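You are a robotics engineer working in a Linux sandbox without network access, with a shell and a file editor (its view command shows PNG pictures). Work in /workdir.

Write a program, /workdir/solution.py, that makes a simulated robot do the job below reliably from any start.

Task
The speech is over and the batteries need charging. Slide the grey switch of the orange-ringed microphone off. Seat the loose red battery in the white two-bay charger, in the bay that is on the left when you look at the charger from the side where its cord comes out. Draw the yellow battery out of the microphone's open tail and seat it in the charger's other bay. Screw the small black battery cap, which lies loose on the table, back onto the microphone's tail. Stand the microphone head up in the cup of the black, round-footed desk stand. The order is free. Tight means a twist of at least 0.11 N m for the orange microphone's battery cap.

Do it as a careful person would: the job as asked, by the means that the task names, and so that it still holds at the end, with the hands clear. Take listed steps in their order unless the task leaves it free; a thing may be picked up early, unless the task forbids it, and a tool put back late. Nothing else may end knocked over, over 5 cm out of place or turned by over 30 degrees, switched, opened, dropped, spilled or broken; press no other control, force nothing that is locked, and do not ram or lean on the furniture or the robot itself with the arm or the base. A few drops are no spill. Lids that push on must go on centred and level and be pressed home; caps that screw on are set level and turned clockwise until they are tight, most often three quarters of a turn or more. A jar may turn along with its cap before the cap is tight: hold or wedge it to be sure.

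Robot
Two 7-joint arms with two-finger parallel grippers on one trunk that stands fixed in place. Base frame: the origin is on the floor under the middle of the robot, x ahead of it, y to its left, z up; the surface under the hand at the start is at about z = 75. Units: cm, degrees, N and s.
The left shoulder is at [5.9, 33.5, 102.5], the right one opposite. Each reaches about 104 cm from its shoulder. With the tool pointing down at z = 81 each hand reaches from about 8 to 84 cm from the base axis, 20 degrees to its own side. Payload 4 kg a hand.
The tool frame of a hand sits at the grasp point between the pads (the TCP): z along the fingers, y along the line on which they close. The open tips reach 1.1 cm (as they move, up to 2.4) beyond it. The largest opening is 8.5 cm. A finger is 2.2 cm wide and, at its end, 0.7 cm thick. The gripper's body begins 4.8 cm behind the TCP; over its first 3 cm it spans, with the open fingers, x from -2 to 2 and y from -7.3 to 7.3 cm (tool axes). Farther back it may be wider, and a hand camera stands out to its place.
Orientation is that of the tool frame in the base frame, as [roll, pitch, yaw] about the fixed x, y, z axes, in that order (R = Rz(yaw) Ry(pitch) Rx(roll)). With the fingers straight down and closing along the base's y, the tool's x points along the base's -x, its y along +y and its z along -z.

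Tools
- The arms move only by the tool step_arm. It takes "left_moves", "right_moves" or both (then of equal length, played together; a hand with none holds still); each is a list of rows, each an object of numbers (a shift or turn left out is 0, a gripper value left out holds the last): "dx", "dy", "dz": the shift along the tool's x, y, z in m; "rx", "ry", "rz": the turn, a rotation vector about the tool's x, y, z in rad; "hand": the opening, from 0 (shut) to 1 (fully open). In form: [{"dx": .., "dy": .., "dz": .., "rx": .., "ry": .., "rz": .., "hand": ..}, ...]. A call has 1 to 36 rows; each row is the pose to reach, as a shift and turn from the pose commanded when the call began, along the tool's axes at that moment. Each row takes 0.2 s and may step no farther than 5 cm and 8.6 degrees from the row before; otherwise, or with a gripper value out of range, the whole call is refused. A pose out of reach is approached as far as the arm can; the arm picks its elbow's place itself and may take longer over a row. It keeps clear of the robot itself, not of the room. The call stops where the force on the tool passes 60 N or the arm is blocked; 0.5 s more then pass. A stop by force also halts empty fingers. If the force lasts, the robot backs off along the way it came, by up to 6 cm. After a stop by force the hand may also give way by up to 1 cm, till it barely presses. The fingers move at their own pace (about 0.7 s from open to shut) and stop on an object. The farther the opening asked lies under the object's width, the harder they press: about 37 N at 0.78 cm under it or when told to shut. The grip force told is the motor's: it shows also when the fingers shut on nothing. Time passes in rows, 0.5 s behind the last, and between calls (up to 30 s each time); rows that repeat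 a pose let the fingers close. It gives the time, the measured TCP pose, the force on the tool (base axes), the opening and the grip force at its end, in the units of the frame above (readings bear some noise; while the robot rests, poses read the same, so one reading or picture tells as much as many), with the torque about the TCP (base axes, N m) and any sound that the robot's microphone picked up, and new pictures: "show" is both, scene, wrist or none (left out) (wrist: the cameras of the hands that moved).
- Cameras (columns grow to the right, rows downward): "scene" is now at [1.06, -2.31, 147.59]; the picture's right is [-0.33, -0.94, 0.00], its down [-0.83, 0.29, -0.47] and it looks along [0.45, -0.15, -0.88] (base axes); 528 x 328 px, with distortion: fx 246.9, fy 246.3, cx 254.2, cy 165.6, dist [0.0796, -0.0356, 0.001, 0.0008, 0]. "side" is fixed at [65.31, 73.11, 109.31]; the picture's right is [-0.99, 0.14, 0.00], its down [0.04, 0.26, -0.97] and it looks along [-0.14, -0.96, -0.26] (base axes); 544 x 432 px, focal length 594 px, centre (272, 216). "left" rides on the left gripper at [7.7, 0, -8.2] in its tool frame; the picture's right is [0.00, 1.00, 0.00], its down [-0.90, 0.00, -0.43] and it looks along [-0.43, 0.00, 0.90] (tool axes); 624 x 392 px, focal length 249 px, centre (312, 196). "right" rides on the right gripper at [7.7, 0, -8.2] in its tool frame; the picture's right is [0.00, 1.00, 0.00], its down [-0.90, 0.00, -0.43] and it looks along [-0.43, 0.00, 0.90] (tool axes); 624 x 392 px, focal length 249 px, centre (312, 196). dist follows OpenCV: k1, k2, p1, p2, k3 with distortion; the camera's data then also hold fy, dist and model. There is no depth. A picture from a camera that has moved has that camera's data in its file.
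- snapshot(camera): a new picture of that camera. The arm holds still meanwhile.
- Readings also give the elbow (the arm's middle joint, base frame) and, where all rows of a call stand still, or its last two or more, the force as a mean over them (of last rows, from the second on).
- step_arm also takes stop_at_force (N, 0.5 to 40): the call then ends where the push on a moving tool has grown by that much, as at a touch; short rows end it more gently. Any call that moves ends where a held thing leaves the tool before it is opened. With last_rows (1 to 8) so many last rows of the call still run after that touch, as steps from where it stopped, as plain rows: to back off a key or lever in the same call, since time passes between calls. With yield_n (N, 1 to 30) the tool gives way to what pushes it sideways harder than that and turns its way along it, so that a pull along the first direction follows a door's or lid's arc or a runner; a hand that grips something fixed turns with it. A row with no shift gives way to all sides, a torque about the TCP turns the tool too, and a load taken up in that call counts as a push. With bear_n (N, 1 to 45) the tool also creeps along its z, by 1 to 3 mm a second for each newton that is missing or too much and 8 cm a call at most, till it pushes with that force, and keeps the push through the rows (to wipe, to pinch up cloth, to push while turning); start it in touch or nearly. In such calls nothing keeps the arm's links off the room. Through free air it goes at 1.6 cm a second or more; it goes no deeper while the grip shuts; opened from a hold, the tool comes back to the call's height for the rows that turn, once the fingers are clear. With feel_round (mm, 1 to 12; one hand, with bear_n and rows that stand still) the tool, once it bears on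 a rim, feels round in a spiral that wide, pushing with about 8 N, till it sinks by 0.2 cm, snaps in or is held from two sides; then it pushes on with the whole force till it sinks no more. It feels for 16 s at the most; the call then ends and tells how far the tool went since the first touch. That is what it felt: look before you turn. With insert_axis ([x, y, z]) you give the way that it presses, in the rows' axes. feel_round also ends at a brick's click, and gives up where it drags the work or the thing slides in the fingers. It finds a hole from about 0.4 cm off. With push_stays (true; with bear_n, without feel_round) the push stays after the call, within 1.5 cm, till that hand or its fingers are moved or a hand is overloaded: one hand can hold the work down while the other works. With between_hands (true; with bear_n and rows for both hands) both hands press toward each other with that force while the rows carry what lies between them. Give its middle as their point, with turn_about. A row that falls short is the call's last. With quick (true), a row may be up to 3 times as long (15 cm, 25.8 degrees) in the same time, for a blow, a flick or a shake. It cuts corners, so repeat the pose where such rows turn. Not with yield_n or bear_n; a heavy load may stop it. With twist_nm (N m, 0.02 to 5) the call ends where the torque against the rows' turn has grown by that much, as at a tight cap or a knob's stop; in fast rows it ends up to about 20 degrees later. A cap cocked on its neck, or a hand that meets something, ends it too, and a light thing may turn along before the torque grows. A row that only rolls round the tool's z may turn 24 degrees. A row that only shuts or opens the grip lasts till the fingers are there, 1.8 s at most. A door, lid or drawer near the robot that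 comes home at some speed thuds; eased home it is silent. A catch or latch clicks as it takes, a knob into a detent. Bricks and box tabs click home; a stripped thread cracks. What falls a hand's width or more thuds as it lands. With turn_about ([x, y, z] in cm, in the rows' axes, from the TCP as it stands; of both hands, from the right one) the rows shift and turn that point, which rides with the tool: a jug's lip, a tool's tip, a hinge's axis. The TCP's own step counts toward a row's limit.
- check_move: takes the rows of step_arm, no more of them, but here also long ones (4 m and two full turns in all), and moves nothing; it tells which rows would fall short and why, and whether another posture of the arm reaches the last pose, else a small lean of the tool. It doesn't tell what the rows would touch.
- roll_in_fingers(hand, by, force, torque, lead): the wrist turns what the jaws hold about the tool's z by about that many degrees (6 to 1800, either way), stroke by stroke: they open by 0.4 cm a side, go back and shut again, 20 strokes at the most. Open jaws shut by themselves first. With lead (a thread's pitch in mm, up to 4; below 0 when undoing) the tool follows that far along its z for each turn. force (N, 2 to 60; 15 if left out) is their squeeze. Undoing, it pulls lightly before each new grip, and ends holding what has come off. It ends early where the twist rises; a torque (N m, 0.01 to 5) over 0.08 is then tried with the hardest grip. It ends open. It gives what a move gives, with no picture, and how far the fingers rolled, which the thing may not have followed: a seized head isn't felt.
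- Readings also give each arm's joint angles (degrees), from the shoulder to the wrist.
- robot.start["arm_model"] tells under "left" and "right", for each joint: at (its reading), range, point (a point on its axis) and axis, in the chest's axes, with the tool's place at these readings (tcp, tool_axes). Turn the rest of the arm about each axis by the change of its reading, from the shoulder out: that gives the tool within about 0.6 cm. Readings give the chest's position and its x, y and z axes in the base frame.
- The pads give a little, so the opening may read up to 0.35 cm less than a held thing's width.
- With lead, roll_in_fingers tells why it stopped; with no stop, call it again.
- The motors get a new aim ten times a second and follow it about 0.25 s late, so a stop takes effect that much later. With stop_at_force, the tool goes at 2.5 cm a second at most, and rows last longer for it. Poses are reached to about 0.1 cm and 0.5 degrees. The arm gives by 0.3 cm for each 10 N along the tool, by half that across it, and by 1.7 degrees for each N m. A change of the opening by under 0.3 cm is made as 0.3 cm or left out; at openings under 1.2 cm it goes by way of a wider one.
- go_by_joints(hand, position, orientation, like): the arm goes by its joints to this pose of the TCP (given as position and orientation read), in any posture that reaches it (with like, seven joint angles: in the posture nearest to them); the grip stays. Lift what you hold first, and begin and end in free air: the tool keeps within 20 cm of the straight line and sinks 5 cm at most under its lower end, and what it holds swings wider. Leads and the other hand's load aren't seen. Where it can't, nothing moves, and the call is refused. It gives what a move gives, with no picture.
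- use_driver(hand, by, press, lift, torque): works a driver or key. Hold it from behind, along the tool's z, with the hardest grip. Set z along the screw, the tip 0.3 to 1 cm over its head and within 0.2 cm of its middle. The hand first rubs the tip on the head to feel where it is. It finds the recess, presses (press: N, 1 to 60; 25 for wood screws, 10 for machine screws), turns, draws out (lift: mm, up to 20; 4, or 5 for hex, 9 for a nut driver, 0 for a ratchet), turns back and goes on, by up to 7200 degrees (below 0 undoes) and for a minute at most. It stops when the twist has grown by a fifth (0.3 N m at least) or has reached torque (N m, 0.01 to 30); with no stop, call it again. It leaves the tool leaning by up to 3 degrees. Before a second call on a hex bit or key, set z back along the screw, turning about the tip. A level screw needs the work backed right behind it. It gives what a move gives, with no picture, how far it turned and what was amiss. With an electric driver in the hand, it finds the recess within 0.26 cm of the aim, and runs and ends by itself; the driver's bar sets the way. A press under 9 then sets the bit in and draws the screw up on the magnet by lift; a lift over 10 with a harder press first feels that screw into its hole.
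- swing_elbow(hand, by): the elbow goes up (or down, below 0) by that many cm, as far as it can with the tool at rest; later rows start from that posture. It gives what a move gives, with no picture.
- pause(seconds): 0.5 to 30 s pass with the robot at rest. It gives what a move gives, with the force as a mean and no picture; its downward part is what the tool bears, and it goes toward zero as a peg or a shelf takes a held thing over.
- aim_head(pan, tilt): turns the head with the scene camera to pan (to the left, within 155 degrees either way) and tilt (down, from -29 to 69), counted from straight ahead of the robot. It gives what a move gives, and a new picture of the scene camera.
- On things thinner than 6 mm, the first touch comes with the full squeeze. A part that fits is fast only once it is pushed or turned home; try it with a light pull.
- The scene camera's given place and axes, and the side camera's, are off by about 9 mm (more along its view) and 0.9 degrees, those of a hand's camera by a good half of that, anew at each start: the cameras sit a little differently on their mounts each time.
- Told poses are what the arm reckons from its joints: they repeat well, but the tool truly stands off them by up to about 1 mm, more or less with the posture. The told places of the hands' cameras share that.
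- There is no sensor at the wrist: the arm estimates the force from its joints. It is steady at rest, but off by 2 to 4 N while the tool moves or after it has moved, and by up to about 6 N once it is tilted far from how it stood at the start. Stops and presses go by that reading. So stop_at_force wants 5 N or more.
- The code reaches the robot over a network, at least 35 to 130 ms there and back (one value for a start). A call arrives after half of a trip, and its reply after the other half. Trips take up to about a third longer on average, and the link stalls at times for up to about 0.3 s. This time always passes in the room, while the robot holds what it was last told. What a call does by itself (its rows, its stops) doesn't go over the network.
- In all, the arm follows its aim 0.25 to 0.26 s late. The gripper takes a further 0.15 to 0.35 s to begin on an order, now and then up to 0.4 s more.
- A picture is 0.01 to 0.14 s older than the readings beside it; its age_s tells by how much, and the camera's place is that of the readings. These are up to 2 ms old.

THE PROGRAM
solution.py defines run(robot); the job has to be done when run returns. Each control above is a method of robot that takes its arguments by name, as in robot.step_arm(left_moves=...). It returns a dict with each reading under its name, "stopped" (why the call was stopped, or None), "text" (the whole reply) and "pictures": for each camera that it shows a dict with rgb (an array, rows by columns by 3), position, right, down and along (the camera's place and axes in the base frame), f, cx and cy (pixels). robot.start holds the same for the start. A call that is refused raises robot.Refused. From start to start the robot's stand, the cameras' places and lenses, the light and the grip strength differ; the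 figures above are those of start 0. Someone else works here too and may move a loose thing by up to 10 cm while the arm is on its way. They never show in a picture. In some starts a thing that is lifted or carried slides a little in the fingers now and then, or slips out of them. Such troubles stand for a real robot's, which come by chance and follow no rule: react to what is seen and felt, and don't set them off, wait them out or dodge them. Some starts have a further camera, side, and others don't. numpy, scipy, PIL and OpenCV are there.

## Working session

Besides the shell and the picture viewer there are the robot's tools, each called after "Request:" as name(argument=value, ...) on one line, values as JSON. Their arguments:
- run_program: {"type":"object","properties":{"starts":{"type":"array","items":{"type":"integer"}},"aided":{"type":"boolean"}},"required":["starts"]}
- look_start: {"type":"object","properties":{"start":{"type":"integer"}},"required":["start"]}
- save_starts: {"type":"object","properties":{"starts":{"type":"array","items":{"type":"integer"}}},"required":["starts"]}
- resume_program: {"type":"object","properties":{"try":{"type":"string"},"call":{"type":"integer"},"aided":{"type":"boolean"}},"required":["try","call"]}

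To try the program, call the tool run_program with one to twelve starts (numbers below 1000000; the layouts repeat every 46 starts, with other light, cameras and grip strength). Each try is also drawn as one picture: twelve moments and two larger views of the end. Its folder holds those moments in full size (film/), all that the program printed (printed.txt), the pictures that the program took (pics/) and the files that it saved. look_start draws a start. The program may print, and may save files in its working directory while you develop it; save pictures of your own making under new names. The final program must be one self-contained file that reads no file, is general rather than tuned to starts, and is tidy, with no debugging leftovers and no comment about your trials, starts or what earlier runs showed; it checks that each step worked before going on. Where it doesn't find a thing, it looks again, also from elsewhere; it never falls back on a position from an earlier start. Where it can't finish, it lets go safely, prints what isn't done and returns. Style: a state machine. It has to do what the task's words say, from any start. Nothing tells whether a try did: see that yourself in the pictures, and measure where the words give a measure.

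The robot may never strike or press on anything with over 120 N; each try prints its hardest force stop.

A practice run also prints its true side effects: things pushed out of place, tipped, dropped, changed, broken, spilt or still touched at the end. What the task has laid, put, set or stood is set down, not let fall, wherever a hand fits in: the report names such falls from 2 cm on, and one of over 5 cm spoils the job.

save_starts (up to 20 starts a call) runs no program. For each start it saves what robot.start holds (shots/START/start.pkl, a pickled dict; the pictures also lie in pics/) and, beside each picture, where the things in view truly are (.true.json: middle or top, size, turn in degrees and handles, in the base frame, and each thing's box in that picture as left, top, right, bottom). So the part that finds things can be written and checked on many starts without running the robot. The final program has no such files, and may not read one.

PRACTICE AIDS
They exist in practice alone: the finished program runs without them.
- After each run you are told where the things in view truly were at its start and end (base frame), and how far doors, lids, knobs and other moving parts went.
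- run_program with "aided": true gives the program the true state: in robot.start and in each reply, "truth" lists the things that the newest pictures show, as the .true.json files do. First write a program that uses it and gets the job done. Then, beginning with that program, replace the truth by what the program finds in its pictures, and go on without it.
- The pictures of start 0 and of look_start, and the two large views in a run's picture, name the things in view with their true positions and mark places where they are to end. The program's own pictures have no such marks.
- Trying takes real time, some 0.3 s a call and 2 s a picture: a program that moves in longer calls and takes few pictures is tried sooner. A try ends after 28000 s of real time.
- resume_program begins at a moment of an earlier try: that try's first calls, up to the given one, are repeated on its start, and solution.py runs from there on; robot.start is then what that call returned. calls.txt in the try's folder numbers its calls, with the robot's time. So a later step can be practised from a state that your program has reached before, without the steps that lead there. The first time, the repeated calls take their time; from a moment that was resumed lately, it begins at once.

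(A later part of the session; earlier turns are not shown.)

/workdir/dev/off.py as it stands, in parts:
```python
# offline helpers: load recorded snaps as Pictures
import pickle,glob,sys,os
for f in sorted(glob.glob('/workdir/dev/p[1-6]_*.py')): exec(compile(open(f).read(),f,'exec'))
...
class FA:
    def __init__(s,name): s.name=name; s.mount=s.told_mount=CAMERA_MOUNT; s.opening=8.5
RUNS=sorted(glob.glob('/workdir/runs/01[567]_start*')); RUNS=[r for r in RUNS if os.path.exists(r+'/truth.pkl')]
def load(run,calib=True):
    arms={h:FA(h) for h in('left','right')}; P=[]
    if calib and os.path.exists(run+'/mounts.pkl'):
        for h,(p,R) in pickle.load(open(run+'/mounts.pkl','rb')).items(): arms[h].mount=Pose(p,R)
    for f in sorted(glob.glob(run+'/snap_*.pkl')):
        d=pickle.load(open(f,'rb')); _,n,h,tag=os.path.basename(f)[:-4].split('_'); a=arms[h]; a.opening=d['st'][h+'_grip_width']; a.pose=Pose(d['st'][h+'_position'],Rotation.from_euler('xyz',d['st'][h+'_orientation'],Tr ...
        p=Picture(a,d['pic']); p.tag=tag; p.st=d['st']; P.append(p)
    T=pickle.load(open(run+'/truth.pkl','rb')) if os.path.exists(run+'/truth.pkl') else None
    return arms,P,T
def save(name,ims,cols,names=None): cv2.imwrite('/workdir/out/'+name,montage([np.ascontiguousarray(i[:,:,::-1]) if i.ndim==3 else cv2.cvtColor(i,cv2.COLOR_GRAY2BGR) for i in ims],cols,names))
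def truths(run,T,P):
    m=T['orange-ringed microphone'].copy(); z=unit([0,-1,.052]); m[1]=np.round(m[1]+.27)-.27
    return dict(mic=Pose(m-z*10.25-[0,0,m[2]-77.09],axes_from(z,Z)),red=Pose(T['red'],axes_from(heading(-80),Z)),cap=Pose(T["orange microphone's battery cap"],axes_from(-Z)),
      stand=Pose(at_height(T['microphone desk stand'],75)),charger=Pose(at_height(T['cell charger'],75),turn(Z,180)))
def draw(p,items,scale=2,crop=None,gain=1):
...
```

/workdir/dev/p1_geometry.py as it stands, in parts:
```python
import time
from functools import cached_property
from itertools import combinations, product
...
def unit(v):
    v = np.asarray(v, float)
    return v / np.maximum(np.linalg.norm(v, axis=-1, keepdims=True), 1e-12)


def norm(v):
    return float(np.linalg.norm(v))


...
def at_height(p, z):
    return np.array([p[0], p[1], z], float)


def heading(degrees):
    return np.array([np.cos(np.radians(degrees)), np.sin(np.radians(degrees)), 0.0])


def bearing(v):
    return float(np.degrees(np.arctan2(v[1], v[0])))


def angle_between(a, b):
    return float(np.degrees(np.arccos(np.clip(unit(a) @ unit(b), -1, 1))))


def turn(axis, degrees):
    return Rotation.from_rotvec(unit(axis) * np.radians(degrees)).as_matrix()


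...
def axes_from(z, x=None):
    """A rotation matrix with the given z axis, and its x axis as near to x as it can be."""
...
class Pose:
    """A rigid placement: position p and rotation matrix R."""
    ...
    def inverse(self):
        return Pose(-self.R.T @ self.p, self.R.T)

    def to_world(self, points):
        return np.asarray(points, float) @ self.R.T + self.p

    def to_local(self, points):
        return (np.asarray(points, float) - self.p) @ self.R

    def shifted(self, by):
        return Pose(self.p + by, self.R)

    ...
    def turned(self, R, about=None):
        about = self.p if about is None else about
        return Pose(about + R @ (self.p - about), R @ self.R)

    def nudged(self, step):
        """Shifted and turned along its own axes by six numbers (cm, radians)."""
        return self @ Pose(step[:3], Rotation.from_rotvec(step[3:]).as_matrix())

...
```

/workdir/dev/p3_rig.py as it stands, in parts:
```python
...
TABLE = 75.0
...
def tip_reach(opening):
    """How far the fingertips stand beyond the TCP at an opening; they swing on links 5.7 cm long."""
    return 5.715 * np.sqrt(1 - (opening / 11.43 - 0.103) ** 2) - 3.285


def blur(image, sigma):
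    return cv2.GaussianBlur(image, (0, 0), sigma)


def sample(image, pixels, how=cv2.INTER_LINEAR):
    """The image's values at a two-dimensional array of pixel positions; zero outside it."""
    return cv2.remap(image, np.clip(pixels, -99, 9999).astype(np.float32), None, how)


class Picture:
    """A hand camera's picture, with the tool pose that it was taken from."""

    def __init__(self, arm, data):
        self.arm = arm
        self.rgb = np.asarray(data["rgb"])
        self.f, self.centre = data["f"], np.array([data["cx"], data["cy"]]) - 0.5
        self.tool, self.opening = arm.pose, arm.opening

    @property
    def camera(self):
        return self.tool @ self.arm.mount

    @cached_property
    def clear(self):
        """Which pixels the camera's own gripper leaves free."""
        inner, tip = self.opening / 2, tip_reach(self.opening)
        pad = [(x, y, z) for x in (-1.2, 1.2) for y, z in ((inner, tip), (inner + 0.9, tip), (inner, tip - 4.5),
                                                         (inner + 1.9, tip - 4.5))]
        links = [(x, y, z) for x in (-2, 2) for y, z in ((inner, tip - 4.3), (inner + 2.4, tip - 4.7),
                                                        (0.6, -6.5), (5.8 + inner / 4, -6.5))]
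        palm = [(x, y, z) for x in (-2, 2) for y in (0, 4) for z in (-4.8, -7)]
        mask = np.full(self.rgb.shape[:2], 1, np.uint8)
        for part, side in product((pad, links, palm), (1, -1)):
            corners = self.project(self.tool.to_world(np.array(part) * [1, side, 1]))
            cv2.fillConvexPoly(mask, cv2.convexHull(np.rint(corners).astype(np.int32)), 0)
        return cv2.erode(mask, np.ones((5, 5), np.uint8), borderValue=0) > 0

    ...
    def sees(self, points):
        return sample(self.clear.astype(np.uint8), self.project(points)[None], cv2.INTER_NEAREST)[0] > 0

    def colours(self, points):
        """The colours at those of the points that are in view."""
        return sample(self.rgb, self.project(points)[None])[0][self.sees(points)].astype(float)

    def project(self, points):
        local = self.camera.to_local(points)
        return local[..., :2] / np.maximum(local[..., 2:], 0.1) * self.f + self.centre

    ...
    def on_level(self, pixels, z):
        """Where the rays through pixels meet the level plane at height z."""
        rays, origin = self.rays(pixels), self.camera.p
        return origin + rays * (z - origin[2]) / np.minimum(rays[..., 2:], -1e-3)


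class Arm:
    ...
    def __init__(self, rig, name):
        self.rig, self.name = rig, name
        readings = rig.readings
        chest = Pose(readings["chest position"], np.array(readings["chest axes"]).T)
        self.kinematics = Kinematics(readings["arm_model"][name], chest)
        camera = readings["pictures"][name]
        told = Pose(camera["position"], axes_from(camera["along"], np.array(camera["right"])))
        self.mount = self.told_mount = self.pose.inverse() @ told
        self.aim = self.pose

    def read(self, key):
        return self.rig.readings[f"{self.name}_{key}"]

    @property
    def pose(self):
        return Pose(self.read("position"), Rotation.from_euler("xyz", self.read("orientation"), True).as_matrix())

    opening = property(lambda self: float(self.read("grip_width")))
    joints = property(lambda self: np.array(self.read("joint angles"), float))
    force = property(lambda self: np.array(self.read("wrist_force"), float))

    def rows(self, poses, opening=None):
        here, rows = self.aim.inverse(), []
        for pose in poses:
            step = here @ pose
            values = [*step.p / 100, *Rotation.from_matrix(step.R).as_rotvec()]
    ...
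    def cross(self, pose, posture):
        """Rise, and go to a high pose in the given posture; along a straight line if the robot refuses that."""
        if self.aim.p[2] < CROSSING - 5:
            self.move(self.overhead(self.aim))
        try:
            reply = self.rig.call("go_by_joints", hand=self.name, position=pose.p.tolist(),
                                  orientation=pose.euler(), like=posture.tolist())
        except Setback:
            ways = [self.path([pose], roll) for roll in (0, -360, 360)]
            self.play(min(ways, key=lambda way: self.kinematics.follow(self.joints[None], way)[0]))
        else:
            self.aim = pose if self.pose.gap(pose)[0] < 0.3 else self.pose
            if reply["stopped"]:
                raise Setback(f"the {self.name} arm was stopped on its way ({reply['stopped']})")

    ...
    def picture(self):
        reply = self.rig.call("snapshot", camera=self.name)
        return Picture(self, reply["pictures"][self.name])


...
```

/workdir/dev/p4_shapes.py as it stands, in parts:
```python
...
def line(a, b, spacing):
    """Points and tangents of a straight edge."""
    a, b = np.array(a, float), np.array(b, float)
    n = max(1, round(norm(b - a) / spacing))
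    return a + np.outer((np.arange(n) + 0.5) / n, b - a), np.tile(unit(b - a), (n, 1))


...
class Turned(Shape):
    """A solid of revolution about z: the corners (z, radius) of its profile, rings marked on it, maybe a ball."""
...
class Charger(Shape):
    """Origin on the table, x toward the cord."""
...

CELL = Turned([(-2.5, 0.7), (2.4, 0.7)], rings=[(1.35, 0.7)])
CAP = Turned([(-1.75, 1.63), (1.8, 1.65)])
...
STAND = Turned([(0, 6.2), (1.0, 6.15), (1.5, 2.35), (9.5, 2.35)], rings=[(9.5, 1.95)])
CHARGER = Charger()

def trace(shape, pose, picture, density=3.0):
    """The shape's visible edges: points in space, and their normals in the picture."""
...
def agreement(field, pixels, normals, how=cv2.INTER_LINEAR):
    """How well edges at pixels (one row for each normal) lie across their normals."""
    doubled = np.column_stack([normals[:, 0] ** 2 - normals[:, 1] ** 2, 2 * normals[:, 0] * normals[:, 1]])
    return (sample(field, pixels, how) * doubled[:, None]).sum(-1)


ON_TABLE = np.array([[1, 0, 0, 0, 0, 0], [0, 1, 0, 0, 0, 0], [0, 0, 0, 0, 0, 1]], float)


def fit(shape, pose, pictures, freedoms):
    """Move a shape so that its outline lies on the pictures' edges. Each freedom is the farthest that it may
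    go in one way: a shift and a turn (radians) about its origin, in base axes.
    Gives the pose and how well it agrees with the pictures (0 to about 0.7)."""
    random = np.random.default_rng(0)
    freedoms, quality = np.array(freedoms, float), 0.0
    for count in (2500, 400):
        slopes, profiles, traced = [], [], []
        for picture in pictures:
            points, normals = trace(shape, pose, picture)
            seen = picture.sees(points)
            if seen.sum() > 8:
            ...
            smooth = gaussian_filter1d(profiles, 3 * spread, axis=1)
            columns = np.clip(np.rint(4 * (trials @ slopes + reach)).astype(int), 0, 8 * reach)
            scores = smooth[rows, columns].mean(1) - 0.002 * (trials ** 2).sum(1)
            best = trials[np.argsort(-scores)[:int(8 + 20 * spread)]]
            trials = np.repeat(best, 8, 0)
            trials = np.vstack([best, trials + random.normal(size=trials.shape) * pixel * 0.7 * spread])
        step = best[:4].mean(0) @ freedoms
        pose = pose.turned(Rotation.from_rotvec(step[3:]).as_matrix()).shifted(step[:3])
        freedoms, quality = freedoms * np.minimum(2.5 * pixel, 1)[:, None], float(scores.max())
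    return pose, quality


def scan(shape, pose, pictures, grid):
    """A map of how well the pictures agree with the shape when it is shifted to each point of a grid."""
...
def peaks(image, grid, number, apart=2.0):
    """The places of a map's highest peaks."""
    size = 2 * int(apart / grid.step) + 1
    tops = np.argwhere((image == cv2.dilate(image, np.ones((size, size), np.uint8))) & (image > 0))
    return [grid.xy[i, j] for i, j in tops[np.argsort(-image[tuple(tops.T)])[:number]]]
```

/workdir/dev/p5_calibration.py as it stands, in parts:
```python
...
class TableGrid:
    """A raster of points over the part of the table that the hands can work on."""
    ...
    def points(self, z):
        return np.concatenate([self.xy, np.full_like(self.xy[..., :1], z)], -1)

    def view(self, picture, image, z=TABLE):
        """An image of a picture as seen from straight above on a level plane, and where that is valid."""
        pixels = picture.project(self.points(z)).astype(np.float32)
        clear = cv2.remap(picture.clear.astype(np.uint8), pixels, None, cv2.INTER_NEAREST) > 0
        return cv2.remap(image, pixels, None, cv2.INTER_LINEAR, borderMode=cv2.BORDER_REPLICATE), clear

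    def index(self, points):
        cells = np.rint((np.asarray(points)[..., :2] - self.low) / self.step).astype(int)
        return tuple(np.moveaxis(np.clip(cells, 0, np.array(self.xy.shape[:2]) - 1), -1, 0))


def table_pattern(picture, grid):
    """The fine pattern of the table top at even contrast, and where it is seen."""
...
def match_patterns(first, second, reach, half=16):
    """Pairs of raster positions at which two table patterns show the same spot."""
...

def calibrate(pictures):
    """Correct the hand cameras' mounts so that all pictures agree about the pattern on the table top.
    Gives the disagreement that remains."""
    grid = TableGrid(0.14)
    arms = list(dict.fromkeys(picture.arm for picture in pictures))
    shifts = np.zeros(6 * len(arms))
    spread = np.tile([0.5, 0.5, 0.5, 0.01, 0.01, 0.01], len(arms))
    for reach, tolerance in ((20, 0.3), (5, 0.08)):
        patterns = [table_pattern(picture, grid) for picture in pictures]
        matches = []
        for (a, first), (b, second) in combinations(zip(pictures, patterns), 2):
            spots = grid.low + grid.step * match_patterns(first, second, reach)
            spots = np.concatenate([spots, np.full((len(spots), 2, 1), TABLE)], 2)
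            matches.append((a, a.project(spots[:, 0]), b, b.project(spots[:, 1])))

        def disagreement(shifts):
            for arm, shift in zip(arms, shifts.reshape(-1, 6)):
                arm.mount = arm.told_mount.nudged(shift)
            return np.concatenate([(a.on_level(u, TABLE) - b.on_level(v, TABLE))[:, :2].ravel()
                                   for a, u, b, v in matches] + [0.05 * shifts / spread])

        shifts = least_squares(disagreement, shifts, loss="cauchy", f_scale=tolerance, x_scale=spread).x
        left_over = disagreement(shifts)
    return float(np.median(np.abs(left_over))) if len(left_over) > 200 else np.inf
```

```bash
cd /workdir; python3 - <<'EOF'
s=open('/workdir/dev/p4_shapes.py').read()
s=s.replace('''CELL = Turned(''','''class Fingers(Shape):
    """The two finger pads at an opening, in tool axes."""

    def __init__(self, opening):
        self.inner, self.tip = opening / 2, tip_reach(opening)

    def contains(self, points):
        return np.zeros(points.shape[:-1], bool)

    def edges(self, eye, spacing):
        tip, root = self.tip, self.tip - 3.7
        for pad, near, far in np.outer((1, -1), self.inner + np.array([0, 0.15, 0.68])):
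            for x, y in ((-1.05, pad), (1.1, near), (1.1, far)):
                yield line((x, y, root + 0.1), (x, y, tip - 0.1), spacing)
            yield line((-1, pad, tip), (1, pad, tip), spacing)
            for z in (tip, root):
                yield line((1.1, near, z), (1.1, far, z), spacing / 2)


CELL = Turned(''')
s=s.replace('''ON_TABLE = np.array([[1, 0, 0, 0, 0, 0], [0, 1, 0, 0, 0, 0], [0, 0, 0, 0, 0, 1]], float)
''','''def slides(reach, *directions):
    return [[*reach * unit(direction), 0, 0, 0] for direction in directions]


def pivots(degrees, *axes):
    return [[0, 0, 0, *np.radians(degrees) * unit(axis)] for axis in axes]
''').replace('''Each freedom is the farthest that it may
    go in one way: a shift and a turn (radians) about its origin, in base axes.
    Gives''','''The freedoms (slides, and pivots about its
    origin) say how far it may go. Gives''').replace("float(scores.max())","float(scores.max()) * min(1, len(rows) / 40)")
open('/workdir/dev/p4_shapes.py','w').write(s)
s=open('/workdir/dev/p5_calibration.py').read()
a=s.index('def calibrate(')
s=s[:a]+'''def find_fingers(pictures):
    """Where one camera sees the tool's origin, in its own axes, and how surely."""
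    blend = copy(pictures[0])
    blend.rgb, blend.clear = np.mean([picture.rgb for picture in pictures], 0), np.ones_like(blend.clear)
    tool, quality = fit(Fingers(blend.opening), blend.tool, [blend], slides(0.4, *blend.tool.R.T))
    return blend.camera.to_local(tool.p), quality


def calibrate(pictures):
    """Correct the hand cameras' mounts and the arms' told places, so that all pictures agree about the pattern
    on the table top and show the fingers where they are. Gives the disagreement that remains."""
    grid = TableGrid(0.14)
    arms = list(dict.fromkeys(picture.arm for picture in pictures))
    spread = np.tile([0.5] * 3 + [0.01] * 3 + [0.07] * 3, len(arms))
    shifts, fingers = np.zeros_like(spread), {}
    for reach, tolerance in ((20, 0.3), (5, 0.08), (4, 0.08)):
        patterns = [table_pattern(picture, grid) for picture in pictures]
        matches = []
        for (a, first), (b, second) in combinations(zip(pictures, patterns), 2):
            spots = grid.low + grid.step * match_patterns(first, second, reach)
            spots = np.concatenate([spots, np.full((len(spots), 2, 1), TABLE)], 2)
            matches.append((a, a.project(spots[:, 0]), b, b.project(spots[:, 1])))

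        def disagreement(shifts):
            for arm, shift in zip(arms, shifts.reshape(-1, 9)):
                arm.mount, arm.offset = arm.told_mount.nudged(shift[:6]), shift[6:]
            apart = np.concatenate([(a.on_level(u, TABLE) - b.on_level(v, TABLE))[:, :2].ravel() for a, u, b, v in matches])
            beside = [10 * (arm.mount.to_world(seen)) for arm, (seen, quality) in fingers.items() if quality > 0.3]
            return np.concatenate([tolerance * np.arcsinh(apart / tolerance / np.hypot(1, apart / tolerance) ** 0.6),
                                   0.2 * shifts / spread, *beside])

        shifts = least_squares(disagreement, shifts, x_scale=spread, ftol=1e-5).x
        left_over = disagreement(shifts)
        if reach == 5:
            fingers = {arm: find_fingers([picture for picture in pictures if picture.arm is arm]) for arm in arms}
    return float(np.median(np.abs(left_over))) if len(left_over) > 200 else np.inf
'''
s=s.replace('''            return np.concatenate([tolerance * np.arcsinh(apart / tolerance / np.hypot(1, apart / tolerance) ** 0.6),
                                   0.2 * shifts / spread, *beside])''','''            softened = np.sign(apart) * tolerance * np.sqrt(np.log1p((apart / tolerance) ** 2))
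            return np.concatenate([softened, 0.2 * shifts / spread, *beside])''')
open('/workdir/dev/p5_calibration.py','w').write(s)
s=open('/workdir/dev/p1_geometry.py').read()
s=s.replace("import time\n","from copy import copy\n")
open('/workdir/dev/p1_geometry.py','w').write(s)
s=open('/workdir/dev/p3_rig.py').read()
s=s.replace("        self.tool, self.opening = arm.pose, arm.opening\n","        self.told, self.opening = arm.told_pose, arm.opening\n")
s=s.replace('''    @property
    def camera(self):
        return self.tool @ self.arm.mount
''','''    tool = property(lambda self: self.told.shifted(self.arm.offset))
    camera = property(lambda self: self.tool @ self.arm.mount)
''')
s=s.replace('''    def pose(self):
        return Pose(self.read("position")''','''    def told_pose(self):
        return Pose(self.read("position")''').replace('''    opening = property(lambda self: float''','''    pose = property(lambda self: self.told_pose.shifted(self.offset))
    opening = property(lambda self: float''').replace("        self.mount = self.told_mount = self.pose.inverse() @ told\n","        self.mount = self.told_mount = self.told_pose.inverse() @ told\n        self.offset = np.zeros(3)\n").replace("position=pose.p.tolist()","position=(pose.p - self.offset).tolist()")
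open('/workdir/dev/p3_rig.py','w').write(s)
s=open('/workdir/dev/off.py').read()
s=s.replace("import pickle,glob,sys,os","import pickle,glob,sys,os,time").replace("a.pose=Pose(","a.told_pose=Pose(").replace("s.opening=8.5","s.opening=8.5; s.offset=np.zeros(3)").replace("for h,(p,R) in","for h,(p,R,o) in").replace("arms[h].mount=Pose(p,R)","arms[h].mount=Pose(p,R); arms[h].offset=o")
open('/workdir/dev/off.py','w').write(s)
EOF
cat > /tmp/t.py <<'EOF'
exec(open('/workdir/dev/off.py').read())
E={}
for r in RUNS:
    arms,P,T=load(r,False); t=time.time(); e=calibrate(P[:8]); t=time.time()-t
    pickle.dump({h:(a.mount.p,a.mount.R,a.offset) for h,a in arms.items()},open(r+'/mounts.pkl','wb'))
    G=truths(r,T,P); o=[]
    for name,sh in(('cap',CAP),('stand',STAND),('charger',CHARGER)):
        pose,q=fit(sh,G[name],P[:8],slides(.5,X,Y)); o.append((pose.p-G[name].p)[:2])
    print(r[-7:],round(e,3),round(t),*[a.offset for a in arms.values()],[round(find_fingers(S)[1],2) for S in(load(r)[1][:4],load(r)[1][4:8])],*o)
EOF
python3 /tmp/t.py
```

```text
_start1 0.027 4 [ 0.06 -0.06 -0.04] [-0.06  0.06 -0.13] [0.6, 0.6] [-0.1  -0.01] [-0.14 -0.09] [ 0.01 -0.06]
_start2 0.028 4 [-0.07  0.03  0.01] [ 0.07 -0.03  0.03] [0.63, 0.61] [-0.  0.] [-0.04  0.01] [ 0.   -0.01]
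_start3 0.046 5 [-0.21 -0.02 -0.09] [0.21 0.02 0.07] [0.62, 0.59] [0.08 0.04] [0.06 0.04] [ 0.09 -0.05]
_start4 0.022 4 [0.04 0.03 0.05] [-0.04 -0.03  0.01] [0.63, 0.63] [-0.03 -0.09] [-0.04 -0.09] [-0.   -0.04]
_start5 0.025 4 [-0.01 -0.03  0.06] [0.01 0.03 0.07] [0.65, 0.65] [0.07 0.01] [0.02 0.03] [ 0.05 -0.01]
_start6 0.026 4 [0.03 0.   0.03] [-0.03 -0.   -0.02] [0.65, 0.6] [-0.   -0.07] [-0.05 -0.09] [ 0.05 -0.06]
_start7 0.029 4 [ 0.   -0.04  0.05] [-0.    0.04  0.07] [0.61, 0.63] [-0.01 -0.08] [-0.03 -0.1 ] [-0.01 -0.09]
start16 0.026 4 [-0.06  0.06  0.06] [ 0.06 -0.06  0.03] [0.64, 0.63] [-0.    0.05] [-0.06  0.09] [0. 0.]
start22 0.025 4 [ 0.01 -0.    0.01] [-0.01  0.    0.03] [0.61, 0.62] [-0.04 -0.04] [-0.06 -0.07] [ 0.01 -0.03]
start38 0.03 4 [-0.02 -0.04  0.07] [0.02 0.04 0.03] [0.64, 0.63] [0.01 0.04] [-0.01  0.02] [0.05 0.01]
start48 0.039 5 [-0.01  0.09 -0.04] [ 0.01 -0.09 -0.07] [0.65, 0.57] [-0.04  0.13] [-0.07  0.07] [0.08 0.08]
start57 0.028 4 [-0.04  0.08  0.01] [ 0.04 -0.08  0.  ] [0.65, 0.64] [ 0.02 -0.03] [-0.06 -0.02] [ 0.04 -0.02]
start58 0.031 4 [-0.02 -0.07  0.03] [0.02 0.07 0.  ] [0.63, 0.63] [0.05 0.06] [-0.02  0.05] [0.03 0.01]
```

```bash
cd /workdir
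cat > /tmp/t.py <<'EOF'
exec(open('/workdir/dev/off.py').read())
np.set_printoptions(precision=3)
DATA=[]
for r in RUNS[5:]:
    arms,P,T=load(r); DATA.append((P,truths(r,T,P)))
def tune(name,mk,par,tags,free,step=.04):
    par=np.array(par,float); sets=[]
    for P,G in DATA:
        S=[p for p in P if p.tag in tags]; sets.append([S,G[name]])
    def q(par):
        t=[]
        for S,pose in sets:
            for p in S:
                pts,n=trace(mk(par),pose,p,1.5); ok=p.sees(pts)
                if ok.sum()>5: t.append(agreement(p.edges,p.project(pts[ok])[:,None],n[ok],cv2.INTER_CUBIC)[:,0])
        return np.concatenate(t).mean()
    for it in range(3):
        for s in sets: s[1]=fit(mk(par),s[1],s[0],free)[0]
        for k in range(len(par)):
            ds=np.arange(-4,5)*step/(1+it); c=[]
            for d in ds: x=par.copy(); x[k]+=d; c.append(q(x))
            par[k]+=ds[np.argmax(gaussian_filter1d(c,.8,mode='nearest'))]
    E=np.array([[*(s[1].p-G[name].p),angle_between(s[1].z,G[name].z)] for s,(P,G) in zip(sets,DATA)])
    print(name,par,round(q(par),3),'mean',E.mean(0),'sd',E.std(0),flush=True)
XY=slides(.3,X,Y)
tune('mic',lambda a:Turned([(0,a[0]),(a[1],a[0]),(a[1]+.01,a[2]),(a[3],a[4]),(a[3]+.01,a[6]),(a[5],a[6])],ball=(a[7],a[8])),[1.2,1.05,1.65,15.2,1.9,16.1,2,18,2.5],('tail','body','body2'),XY+pivots(1,Z))
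tune('red',lambda a:Turned([(a[0],a[1]),(a[2],a[1])],rings=[(a[3],a[1])]),[-2.5,.7,2.4,1.35],('red','charger','survey'),XY+pivots(3,Z),.03)
tune('cap',lambda a:Turned([(a[0],a[1]),(1.8,a[2])]),[-1.75,1.63,1.65],('cap','stand','survey'),XY,.03)
tune('stand',lambda a:Turned([(0,a[0]),(a[1],a[2]),(a[3],a[4]),(a[5],a[4])],rings=[(a[5],a[6])]),[6.2,1,6.15,1.5,2.35,9.5,1.95],('stand','survey'),XY,.05)
EOF
python3 /tmp/t.py
```

```text
mic [ 1.18   1.05   1.63  15.093  1.86  15.907  1.88  18.04   2.54 ] 0.453 mean [0.005 0.029 0.    0.053] sd [0.02  0.053 0.    0.037]
red [-2.335  0.715  2.395  1.26 ] 0.418 mean [0.038 0.067 0.    0.097] sd [0.032 0.046 0.    0.093]
cap [-1.705  1.64   1.615] 0.567 mean [0.003 0.005 0.    0.   ] sd [0.029 0.065 0.    0.   ]
stand [6.192 0.758 6.125 1.867 2.358 9.458 1.933] 0.481 mean [-0.008  0.002  0.     0.   ] sd [0.017 0.064 0.    0.   ]
```

```bash
cd /workdir; python3 - <<'EOF'
s=open('/workdir/dev/p4_shapes.py').read()
a=s.index('CELL = Turned('); b=s.index('CHARGER = Charger()')
s=s[:a]+'''CELL = Turned([(-2.4, 0.71), (2.33, 0.71)], rings=[(1.2, 0.71)])
CAP = Turned([(-1.72, 1.63), (1.8, 1.63)])
MICROPHONE = Turned([(0, 1.18), (1.05, 1.18), (1.06, 1.63), (15.1, 1.87), (15.9, 1.89)], ball=(18.0, 2.53))
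STAND = Turned([(0, 6.2), (0.76, 6.15), (1.85, 2.36), (9.47, 2.36)], rings=[(9.47, 1.94)])
'''+s[b:]
s=s.replace('''    def edges(self, eye, spacing):
        for z, radius in self.rings:''','''    def facing(self, eye, low, high):
        """Points on the side that faces the eye, between two heights."""
        spokes = [heading(bearing(eye) + a) for a in (-40, -20, 20, 40)]
        return np.array([z * Z + spoke * self.radius(z) for z in np.linspace(low, high, 5) for spoke in spokes])

    def edges(self, eye, spacing):
        for z, radius in self.rings:''')
open('/workdir/dev/p4_shapes.py','w').write(s)
EOF
cat > /tmp/t.py <<'EOF'
exec(open('/workdir/dev/off.py').read())
C={}
for r in RUNS:
    arms,P,T=load(r); G=truths(r,T,P); G['yellow']=G['mic'].shifted(G['mic'].z*1.0)
    for p in P:
        med=np.median(p.rgb[p.clear],0).mean()
        for n,g,sh,a,b in(('red','red',CELL,-2.2,-.8),('white','red',CELL,1.4,2.1),('yellow','yellow',CELL,-2.2,-1.5),('orange','mic',MICROPHONE,15.3,15.7),('body','mic',MICROPHONE,2,6),('head','mic',MICROPHONE,0,0),('cap','cap',CAP,-1.4,1.4),('charger','charger',None,0,0),('table','cap',None,0,0)):
            if n=='red' and r.endswith('016_start6') and p.tag!='survey' or n=='white' and r.endswith('016_start6'): continue
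            pose=G[g]
            if n=='charger': pts=np.array([[x,y,1.8] for x in(-3,0,3) for y in(-4.5,0,4.5)])
            elif n=='head': pts=np.array([[x,y,18.3] for x in(-.7,0,.7) for y in(-.7,0,.7)])
            elif n=='table': pts=np.array([[x,y,1.8] for x in(-8,-7,-6,-5) for y in(-4,-2,0,2,4)])*[1,1,1]; pose=Pose(pose.p+[13,0,-3.6])
            else: pts=sh.facing(pose.to_local(p.camera.p),a,b)
            c=p.colours(pose.to_world(pts))
            if len(c)==len(pts):
                for c in (c if n=='table' else [np.median(c,0)]): C.setdefault(n,[]).append([c.max(),c.max()/med,(c[0]-c[1])/(c[0]+20),(c[0]-c[2])/(c[0]+20),(c[0]-c[1])/med,(c[0]-c[2])/med])
print('cols: max, max/med, (r-g)/r, (r-b)/r, (r-g)/med, (r-b)/med ; rows 2,50,98%')
for n,v in C.items(): print(n,len(v),*np.percentile(v,[2,50,98],axis=0))
EOF
python3 /tmp/t.py
```

```text
cols: max, max/med, (r-g)/r, (r-b)/r, (r-g)/med, (r-b)/med ; rows 2,50,98%
red 102 [128.62   1.73   0.34   0.34   0.84   0.84] [205.75   2.37   0.54   0.54   1.34   1.33] [246.98   2.99   0.62   0.66   1.75   1.79]
white 97 [173.56   2.21  -0.03  -0.07  -0.11  -0.19] [243.     2.78   0.     0.01   0.     0.02] [255.     3.37   0.05   0.07   0.14   0.21]
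yellow 131 [169.5    2.04   0.02   0.51   0.04   1.34] [221.     2.64   0.1    0.69   0.3    1.97] [254.4    3.25   0.19   0.79   0.5    2.72]
body 117 [44.32  0.63 -0.06 -0.15 -0.06 -0.15] [63.5   0.77  0.   -0.05  0.   -0.05] [94.5   0.98  0.05  0.07  0.06  0.06]
cap 119 [16.    0.23 -0.01 -0.08 -0.01 -0.04] [26.5   0.29  0.05  0.03  0.03  0.02] [70.38  0.87  0.13  0.17  0.1   0.14]
charger 78 [191.16   2.31  -0.05  -0.07  -0.16  -0.23] [254.     2.96   0.     0.     0.     0.  ] [255.     3.67   0.03   0.05   0.1    0.19]
table 1620 [49.    0.6   0.01 -0.02  0.01 -0.03] [89.    1.06  0.15  0.2   0.18  0.24] [216.1    2.13   0.28   0.41   0.33   0.47]
orange 88 [169.94   2.19   0.13   0.45   0.32   1.12] [232.75   2.76   0.32   0.65   0.96   1.99] [255.     3.42   0.42   0.75   1.3    2.47]
head 85 [86.36  1.23 -0.06 -0.14 -0.11 -0.25] [151.     1.78   0.01  -0.01   0.01  -0.01] [200.24   2.46   0.2    0.38   0.53   0.94]
```

```bash
cd /workdir; cat > dev/p6_finding.py <<'EOF'
# ---------------------------------------------------------------- finding the things

def ramp(value, zero, one):
    return np.clip((value - zero) / (one - zero), 0, 1)


def warm(hue, width):
    """A test for a vivid colour between yellow (hue 0) and red (hue 1)."""
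    def test(colours):
        red, green, blue = np.moveaxis(colours, -1, 0)
        off_hue = np.abs((red - green) / np.maximum(red - blue, 0.01) - hue)
        return ramp(red - blue, 0.45, 0.8) * ramp(off_hue, 1.6 * width, width)
    return test


RED, ORANGE, YELLOW = warm(1.0, 0.18), warm(0.45, 0.2), warm(0.12, 0.17)


def white(colours):
    return ramp(colours.min(-1), 1.3, 1.9)


def black(colours):
    return ramp(colours.max(-1), 1.6, 1.1) * ramp(colours[..., 0] - colours[..., 2], 0.3, 0.12)


def share(test, pictures, points_seen_from):
    """How much of a surface passes a colour test, over the pictures that show it."""
    values = [test(picture.colours(points_seen_from(picture.camera.p))) for picture in pictures]
    values = np.concatenate(values)
    return float(values.sum() / (len(values) + 2))


def band(test, shape, pose, low, high, pictures):
    """How much of a band round a turned shape passes a colour test."""
    return share(test, pictures, lambda eye: pose.to_world(shape.facing(pose.to_local(eye), low, high)))


def colour_map(test, pictures, grid, z):
    """For each point of a level grid, the share of the pictures in which it passes a colour test."""
    views = [grid.view(picture, test(picture.tones).astype(np.float32), z) for picture in pictures]
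    return sum(image * clear for image, clear in views) / (sum(clear for _, clear in views) + 0.5)


class Clutter:
    """How high things may stand over each spot of the table: the room through which no picture shows bare table."""

    def __init__(self, pictures):
        self.grid = TableGrid(0.5)
        covers = [self.cover(picture) for picture in pictures]
        standing = np.ones(self.grid.xy.shape[:2], bool)
        self.heights = np.zeros(standing.shape, np.float32)
        for height in np.arange(0.3, 14):
            views = [self.grid.view(picture, cover, TABLE + height) for picture, cover in zip(pictures, covers)]
            seen = sum(clear for _, clear in views)
            bare = sum((1 - cover) * clear for cover, clear in views)
            standing &= bare < np.maximum(0.6, 0.26 * seen)
            self.heights[standing] = height + 1

    @staticmethod
    def cover(picture):
        """Where a picture shows something other than the plain table."""
        tones = blur(picture.tones, 1.2)
        sharp = blur(np.linalg.norm(picture.edges, axis=2), 1.5) > 0.2
        coloured = (tones.max(2) - tones.min(2) > 0.6) | (tones.min(2) > 1.9)
        closed = cv2.morphologyEx((sharp | coloured).astype(np.uint8), cv2.MORPH_CLOSE, disc(7))
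        return closed.astype(np.float32)


def disc(radius):
    return cv2.getStructuringElement(cv2.MORPH_ELLIPSE, (2 * int(radius) + 1,) * 2)
EOF
python3 - <<'EOF'
s=open('/workdir/dev/p3_rig.py').read()
s=s.replace('''        """The colours at those of the points that are in view."""
        return sample(self.rgb, self.project(points)[None])[0][self.sees(points)].astype(float)''','''        """The tones at those of the points that are in view."""
        return sample(self.tones, self.project(points)[None])[0][self.sees(points)]''')
s=s.replace('''    @cached_property
    def edges(self):''','''    @cached_property
    def tones(self):
        """The colours, relative to the picture's usual brightness."""
        return self.rgb.astype(np.float32) / float(np.clip(np.median(self.rgb[self.clear]), 40, 105))

    @cached_property
    def edges(self):''')
open('/workdir/dev/p3_rig.py','w').write(s)
EOF
cat > /tmp/t.py <<'EOF'
exec(open('/workdir/dev/off.py').read())
ims=[]
for r in (RUNS[6],RUNS[7],RUNS[11]):
    arms,P,T=load(r); t=time.time(); c=Clutter(P[:8]); print(time.time()-t)
    for p in (P[2],):
        im=p.rgb.copy(); k=c.cover(p)>0; im[k]=im[k]//2+np.array([0,70,0],np.uint8); ims.append(im)
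    ims.append(cv2.resize(cv2.applyColorMap((c.heights*17).astype(np.uint8),cv2.COLORMAP_TURBO)[::-1,::-1,::-1],None,fx=2.45,fy=2.45,interpolation=0))
save('a.png',ims,2)
EOF
python3 /tmp/t.py
```

```text
0.5251064300537109
0.5211496353149414
0.5389316082000732
```

View /workdir/out/a.png

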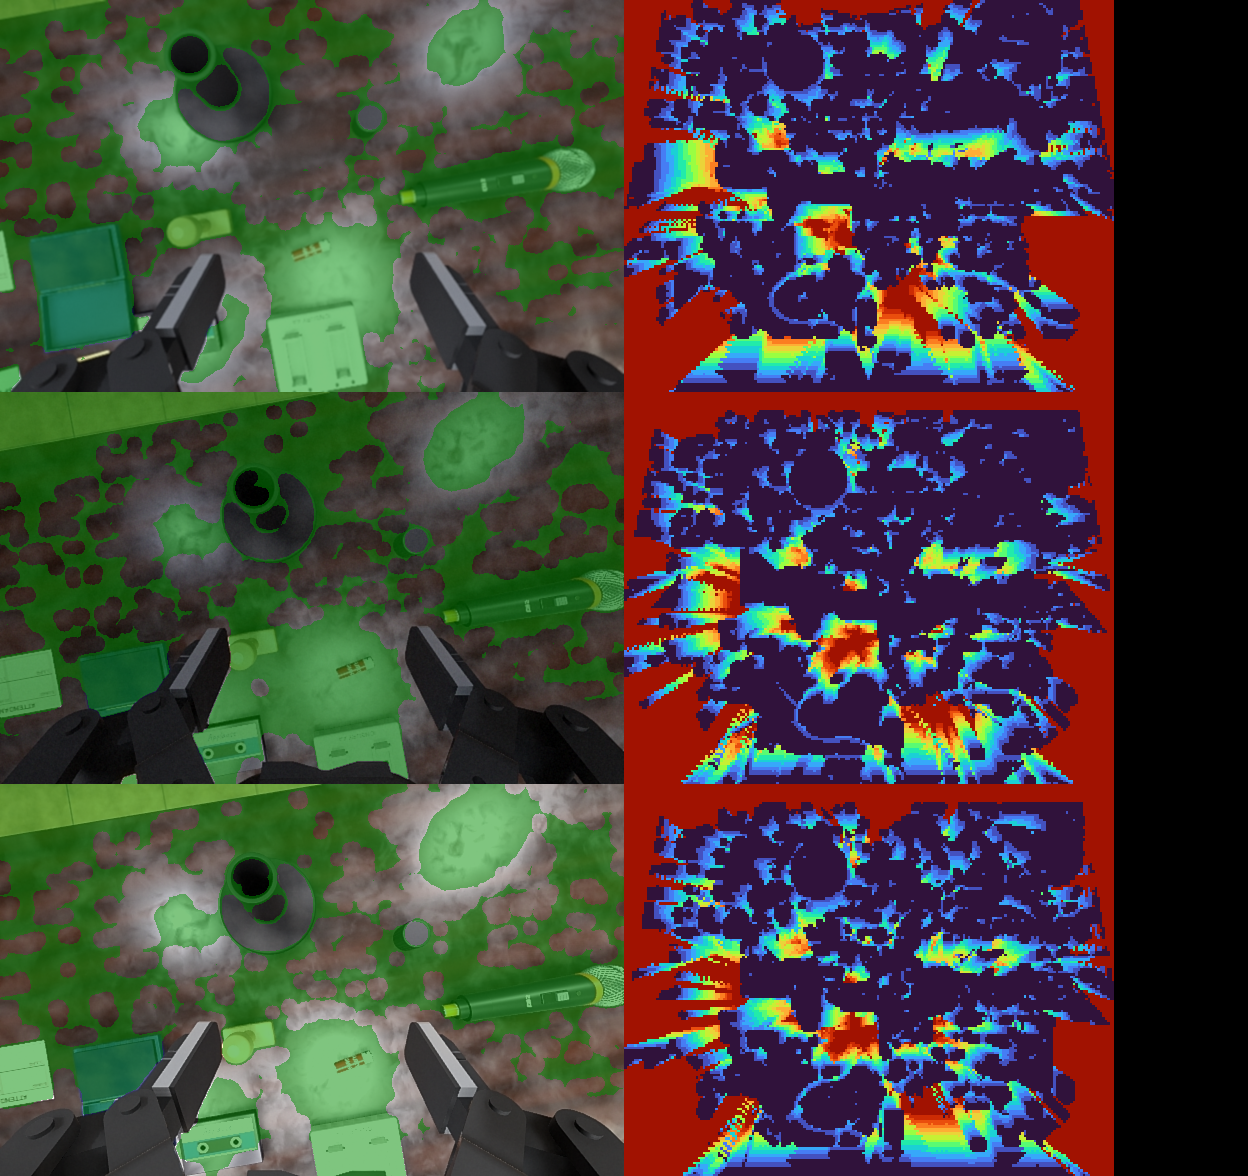

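```bash
cd /workdir; python3 - <<'EOF'
s=open('/workdir/dev/p6_finding.py').read()
s=s.replace("blur(np.linalg.norm(picture.edges, axis=2), 1.5) > 0.2","np.linalg.norm(blur(picture.edges, 0.8), axis=2) > 0.42").replace("disc(7)","disc(5)")
s+='''

def lying(point, degrees, tilt=0.0):
    """The pose of a turned shape that lies with its z axis at that bearing, and its x axis up."""
    return Pose(point, axes_from(heading(degrees) + Z * np.tan(np.radians(tilt)), Z))


def level_freedoms(reach, degrees=0.0):
    return slides(reach, X, Y) + (pivots(degrees, Z) if degrees else [])


def best_fit(shape, guesses, pictures, freedoms, likeness, tries, enough):
    """Fit the guesses whose colours are most like the thing. Gives the best pose, or None if it is poor."""
    best, best_score = None, enough
    for guess in sorted(guesses, key=lambda pose: -likeness(pose))[:tries]:
        pose, quality = fit(shape, guess, pictures, freedoms)
        score = quality * likeness(pose)
        if score > best_score:
            best, best_score = pose, score
    return best


def find_cell(colour, pictures, grid, level=TABLE):
    """A cell that lies on a level surface; its z axis points to the white plus end."""
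    def likeness(pose):
        beyond = max(band(colour, CELL, pose.shifted(way), -2, 0.8, pictures) for way in (2 * pose.y, -2 * pose.y))
        return (ramp(band(colour, CELL, pose, -2.1, 0.9, pictures), 0, 0.55) * (1 - beyond)
                * band(white, CELL, pose, 1.45, 2.1, pictures) ** 0.5)

    z = level + CELL_RADIUS
    spots = peaks(blur(colour_map(colour, pictures, grid, z + 0.3), 0.8 / grid.step), grid, 8)
    guesses = [lying(at_height(spot, z) + 0.6 * heading(a), a) for spot in spots for a in range(0, 360, 20)]
    return best_fit(CELL, guesses, pictures, level_freedoms(0.8, 14), likeness, 5, 0.17)


def find_microphone(pictures, grid):
    """The microphone as it lies on the table; its origin is the end of its neck, and z points to its head."""
    def likeness(pose):
        head = share(lambda colours: ramp(colours.min(-1), 0.9, 1.5), pictures,
                     lambda eye: pose.to_world([[x, y, 18.3] for x in (-1, 0, 1) for y in (-1, 0, 1)]))
        return (ramp(band(ORANGE, MICROPHONE, pose, 15.2, 15.8, pictures), -0.3, 0.5) * ramp(head, -0.3, 0.6)
                * band(black, MICROPHONE, pose, 2, 14, pictures))

    spots = peaks(blur(colour_map(ORANGE, pictures, grid, TABLE + 3.7), 0.7 / grid.step), grid, 10)
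    guesses = [lying(at_height(spot, TABLE + NECK_HEIGHT) - 15.5 * heading(a), a, MICROPHONE_TILT)
               for spot in spots for a in range(0, 360, 10)]
    return best_fit(MICROPHONE, guesses, pictures, level_freedoms(1.6, 8), likeness, 5, 0.17)


def find_charger(pictures, grid):
    def likeness(pose):
        top = share(white, pictures, lambda eye: pose.to_world([[x, y, Charger.TOP] for x in (-4, 3) for y in (-4.7, 0, 4.7)]))
        rim = share(white, pictures, lambda eye: pose.to_world([[x, y, 0] for x in (-7.5, 0, 7.5) for y in (-8, 0, 8) if x or y]))
        return top * (1 - 0.6 * rim)

    def marked(pose):
        tints = [np.concatenate([picture.colours(pose.to_world(Charger.PLUS_MARKS + [x, y, 0])) for x in (-0.1, 0.1)
                                 for y in (-0.1, 0.1)]) @ [1, -1, 0] for picture in pictures]
        return np.concatenate(tints + [[0]]).mean()

    whiteness = colour_map(white, pictures, grid, TABLE + Charger.TOP)
    spots = peaks(blur(whiteness, 2.5 / grid.step) - blur(whiteness, 7 / grid.step), grid, 5, apart=4)
    guesses = [Pose(at_height(spot, TABLE), turn(Z, a)) for spot in spots for a in range(0, 180, 15)]
    pose = best_fit(CHARGER, guesses, pictures, level_freedoms(1.5, 12), likeness, 8, 0.12)
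    if pose is None:
        return None
    turns = [fit(CHARGER, pose.turned(turn(Z, a)), pictures, level_freedoms(0.7, 2))[0] for a in range(0, 360, 90)]
    pose = max(turns, key=marked)
    return pose if marked(pose) > 0.1 else None


def find_black(shape, poses, pictures, grid, enough):
    """A black turned shape that rests in one of the given ways."""
    low, high = shape.profile[[0, -1], 0]
    guesses = []
    for pose in poses:
        scores = scan(shape, pose, pictures, grid)
        guesses += [(scores[grid.index(spot)], pose.at(at_height(spot, pose.p[2]))) for spot in peaks(scores, grid, 3)]
    guesses = [pose for _, pose in sorted(guesses, key=lambda guess: -guess[0])[:4]]
    turning = 16 if abs(poses[0].z[2]) < 0.5 else 0
    return best_fit(shape, guesses, pictures, level_freedoms(0.6, turning),
                    lambda pose: band(black, shape, pose, low + 0.3, high - 0.3, pictures), 4, enough)
'''
s=s.replace("def ramp(","CELL_RADIUS, NECK_HEIGHT, MICROPHONE_TILT = 0.7, 1.56, 3.0\n\n\ndef ramp(")
open('/workdir/dev/p6_finding.py','w').write(s)
s=open('/workdir/dev/off.py').read()
s+='''
_bf=best_fit; SC=[]
def best_fit(shape, guesses, pictures, freedoms, likeness, tries, enough):
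    best, best_score = None, enough; SC.clear()
    for guess in sorted(guesses, key=lambda pose: -likeness(pose))[:tries]:
        pose, quality = fit(shape, guess, pictures, freedoms)
        score = quality * likeness(pose); SC.append((pose,quality,likeness(pose)))
        if score > best_score:
            best, best_score = pose, score
    return best
def report(res,true,axis='z'):
    ok=lambda p: norm(p.p-true.p)<.6 and (axis=='c' or angle_between(getattr(p,axis),getattr(true,axis))<8)
    good=[(q,l) for p,q,l in SC if ok(p)]; bad=[q*l for p,q,l in SC if not ok(p)]
    g=max(good,key=lambda a:a[0]*a[1]) if good else (0,0); ax='x' if axis=='c' else axis
    return f"{g[0]:.2f}x{g[1]:.2f}|{max(bad+[0]):.2f} "+('NONE' if res is None else f"e={norm(res.p-true.p):.2f},{angle_between(getattr(res,ax),getattr(true,ax)):.1f}")
'''
open('/workdir/dev/off.py','w').write(s)
EOF
cat > /tmp/t.py <<'EOF'
exec(open('/workdir/dev/off.py').read())
grid=TableGrid(.4)
for r in RUNS:
    arms,P,T=load(r); G=truths(r,T,P); S=P[:8]; o=[]
    for n,f,ax in(('red',lambda:find_cell(RED,S,grid),'z'),('mic',lambda:find_microphone(S,grid),'z'),('charger',lambda:find_charger(S,grid),'c'),('cap',lambda:find_black(CAP,[G['cap']],S,grid,.25),'z'),('stand',lambda:find_black(STAND,[G['stand']],S,grid,.2),'z')):
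        t=time.time(); res=f(); o.append(f"{n[:3]} {report(res,G[n],ax)} {time.time()-t:.0f}s")
    y=find_cell(YELLOW,S,grid); print(r[-2:],*o,'yel',y is not None,round(max(q*l for _,q,l in SC),2),flush=True)
EOF
python3 /tmp/t.py
```

```text
t1 red 0.44x0.99|0.22 e=0.04,0.1 1s mic 0.00x0.00|0.03 NONE 1s cha 0.31x0.81|0.14 e=0.05,0.0 1s cap 0.59x0.99|0.00 e=0.09,0.0 1s sta 0.52x0.98|0.02 e=0.13,0.0 2s yel False 0.04
t2 red 0.43x0.99|0.23 e=0.06,0.2 1s mic 0.00x0.00|0.03 NONE 1s cha 0.39x0.79|0.11 e=0.01,0.2 1s cap 0.57x0.99|0.00 e=0.01,0.0 1s sta 0.54x0.97|0.27 e=0.02,0.0 2s yel False 0.02
t3 red 0.45x0.99|0.16 e=0.11,0.2 1s mic 0.00x0.00|0.02 NONE 1s cha 0.39x0.79|0.16 e=0.09,0.0 1s cap 0.49x0.97|0.01 e=0.10,0.0 1s sta 0.46x0.97|0.04 e=0.11,0.0 2s yel False 0.1
t4 red 0.45x0.99|0.24 e=0.05,0.0 1s mic 0.00x0.00|0.01 NONE 2s cha 0.42x0.75|0.14 e=0.04,0.0 1s cap 0.55x0.98|0.01 e=0.09,0.0 1s sta 0.54x0.98|0.05 e=0.08,0.0 2s yel True 0.19
t5 red 0.43x0.99|0.14 e=0.08,0.5 1s mic 0.00x0.00|0.01 NONE 2s cha 0.36x0.82|0.13 e=0.06,0.0 1s cap 0.52x0.98|0.17 e=0.07,0.0 1s sta 0.50x0.98|0.09 e=0.07,0.0 2s yel False 0.02
t6 red 0.36x0.99|0.17 e=0.08,0.3 1s mic 0.00x0.00|0.03 NONE 1s cha 0.30x0.78|0.12 NONE 1s cap 0.57x0.99|0.01 e=0.06,0.0 1s sta 0.51x0.98|0.02 e=0.08,0.0 2s yel False 0.03
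t7 red 0.42x0.99|0.23 e=0.08,0.4 1s mic 0.00x0.00|0.03 NONE 1s cha 0.36x0.78|0.12 e=0.09,0.2 1s cap 0.55x0.99|0.00 e=0.08,0.0 1s sta 0.52x0.97|0.04 e=0.08,0.0 2s yel False 0.12
16 red 0.44x0.99|0.19 e=0.04,0.0 1s mic 0.00x0.00|0.02 NONE 1s cha 0.34x0.76|0.13 e=0.01,0.2 1s cap 0.56x0.98|0.02 e=0.05,0.0 1s sta 0.48x0.98|0.07 e=0.10,0.0 2s yel False 0.09
22 red 0.43x0.99|0.23 e=0.05,0.3 1s mic 0.00x0.00|0.03 NONE 1s cha 0.42x0.78|0.11 e=0.03,0.0 1s cap 0.59x0.97|0.00 e=0.05,0.0 1s sta 0.55x0.97|0.04 e=0.05,0.0 2s yel True 0.26
38 red 0.43x0.99|0.15 e=0.05,0.1 1s mic 0.00x0.00|0.02 NONE 1s cha 0.35x0.77|0.13 e=0.03,0.0 1s cap 0.56x0.99|0.00 e=0.04,0.0 1s sta 0.54x0.97|0.04 e=0.05,0.0 2s yel False 0.12
48 red 0.41x0.99|0.19 e=0.12,0.1 1s mic 0.00x0.00|0.03 NONE 1s cha 0.39x0.76|0.12 e=0.09,0.1 1s cap 0.54x0.98|0.07 e=0.14,0.0 1s sta 0.51x0.98|0.19 e=0.09,0.0 2s yel False 0.12
57 red 0.41x0.99|0.18 e=0.03,0.4 1s mic 0.00x0.00|0.02 NONE 1s cha 0.34x0.79|0.12 e=0.04,0.1 1s cap 0.58x0.99|0.05 e=0.03,0.0 1s sta 0.51x0.98|0.09 e=0.03,0.0 2s yel False 0.09
58 red 0.43x0.99|0.24 e=0.09,0.1 1s mic 0.00x0.00|0.04 NONE 1s cha 0.38x0.80|0.11 e=0.03,0.1 1s cap 0.58x0.97|0.01 e=0.09,0.0 1s sta 0.48x0.97|0.03 e=0.06,0.0 2s yel False 0.09
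```

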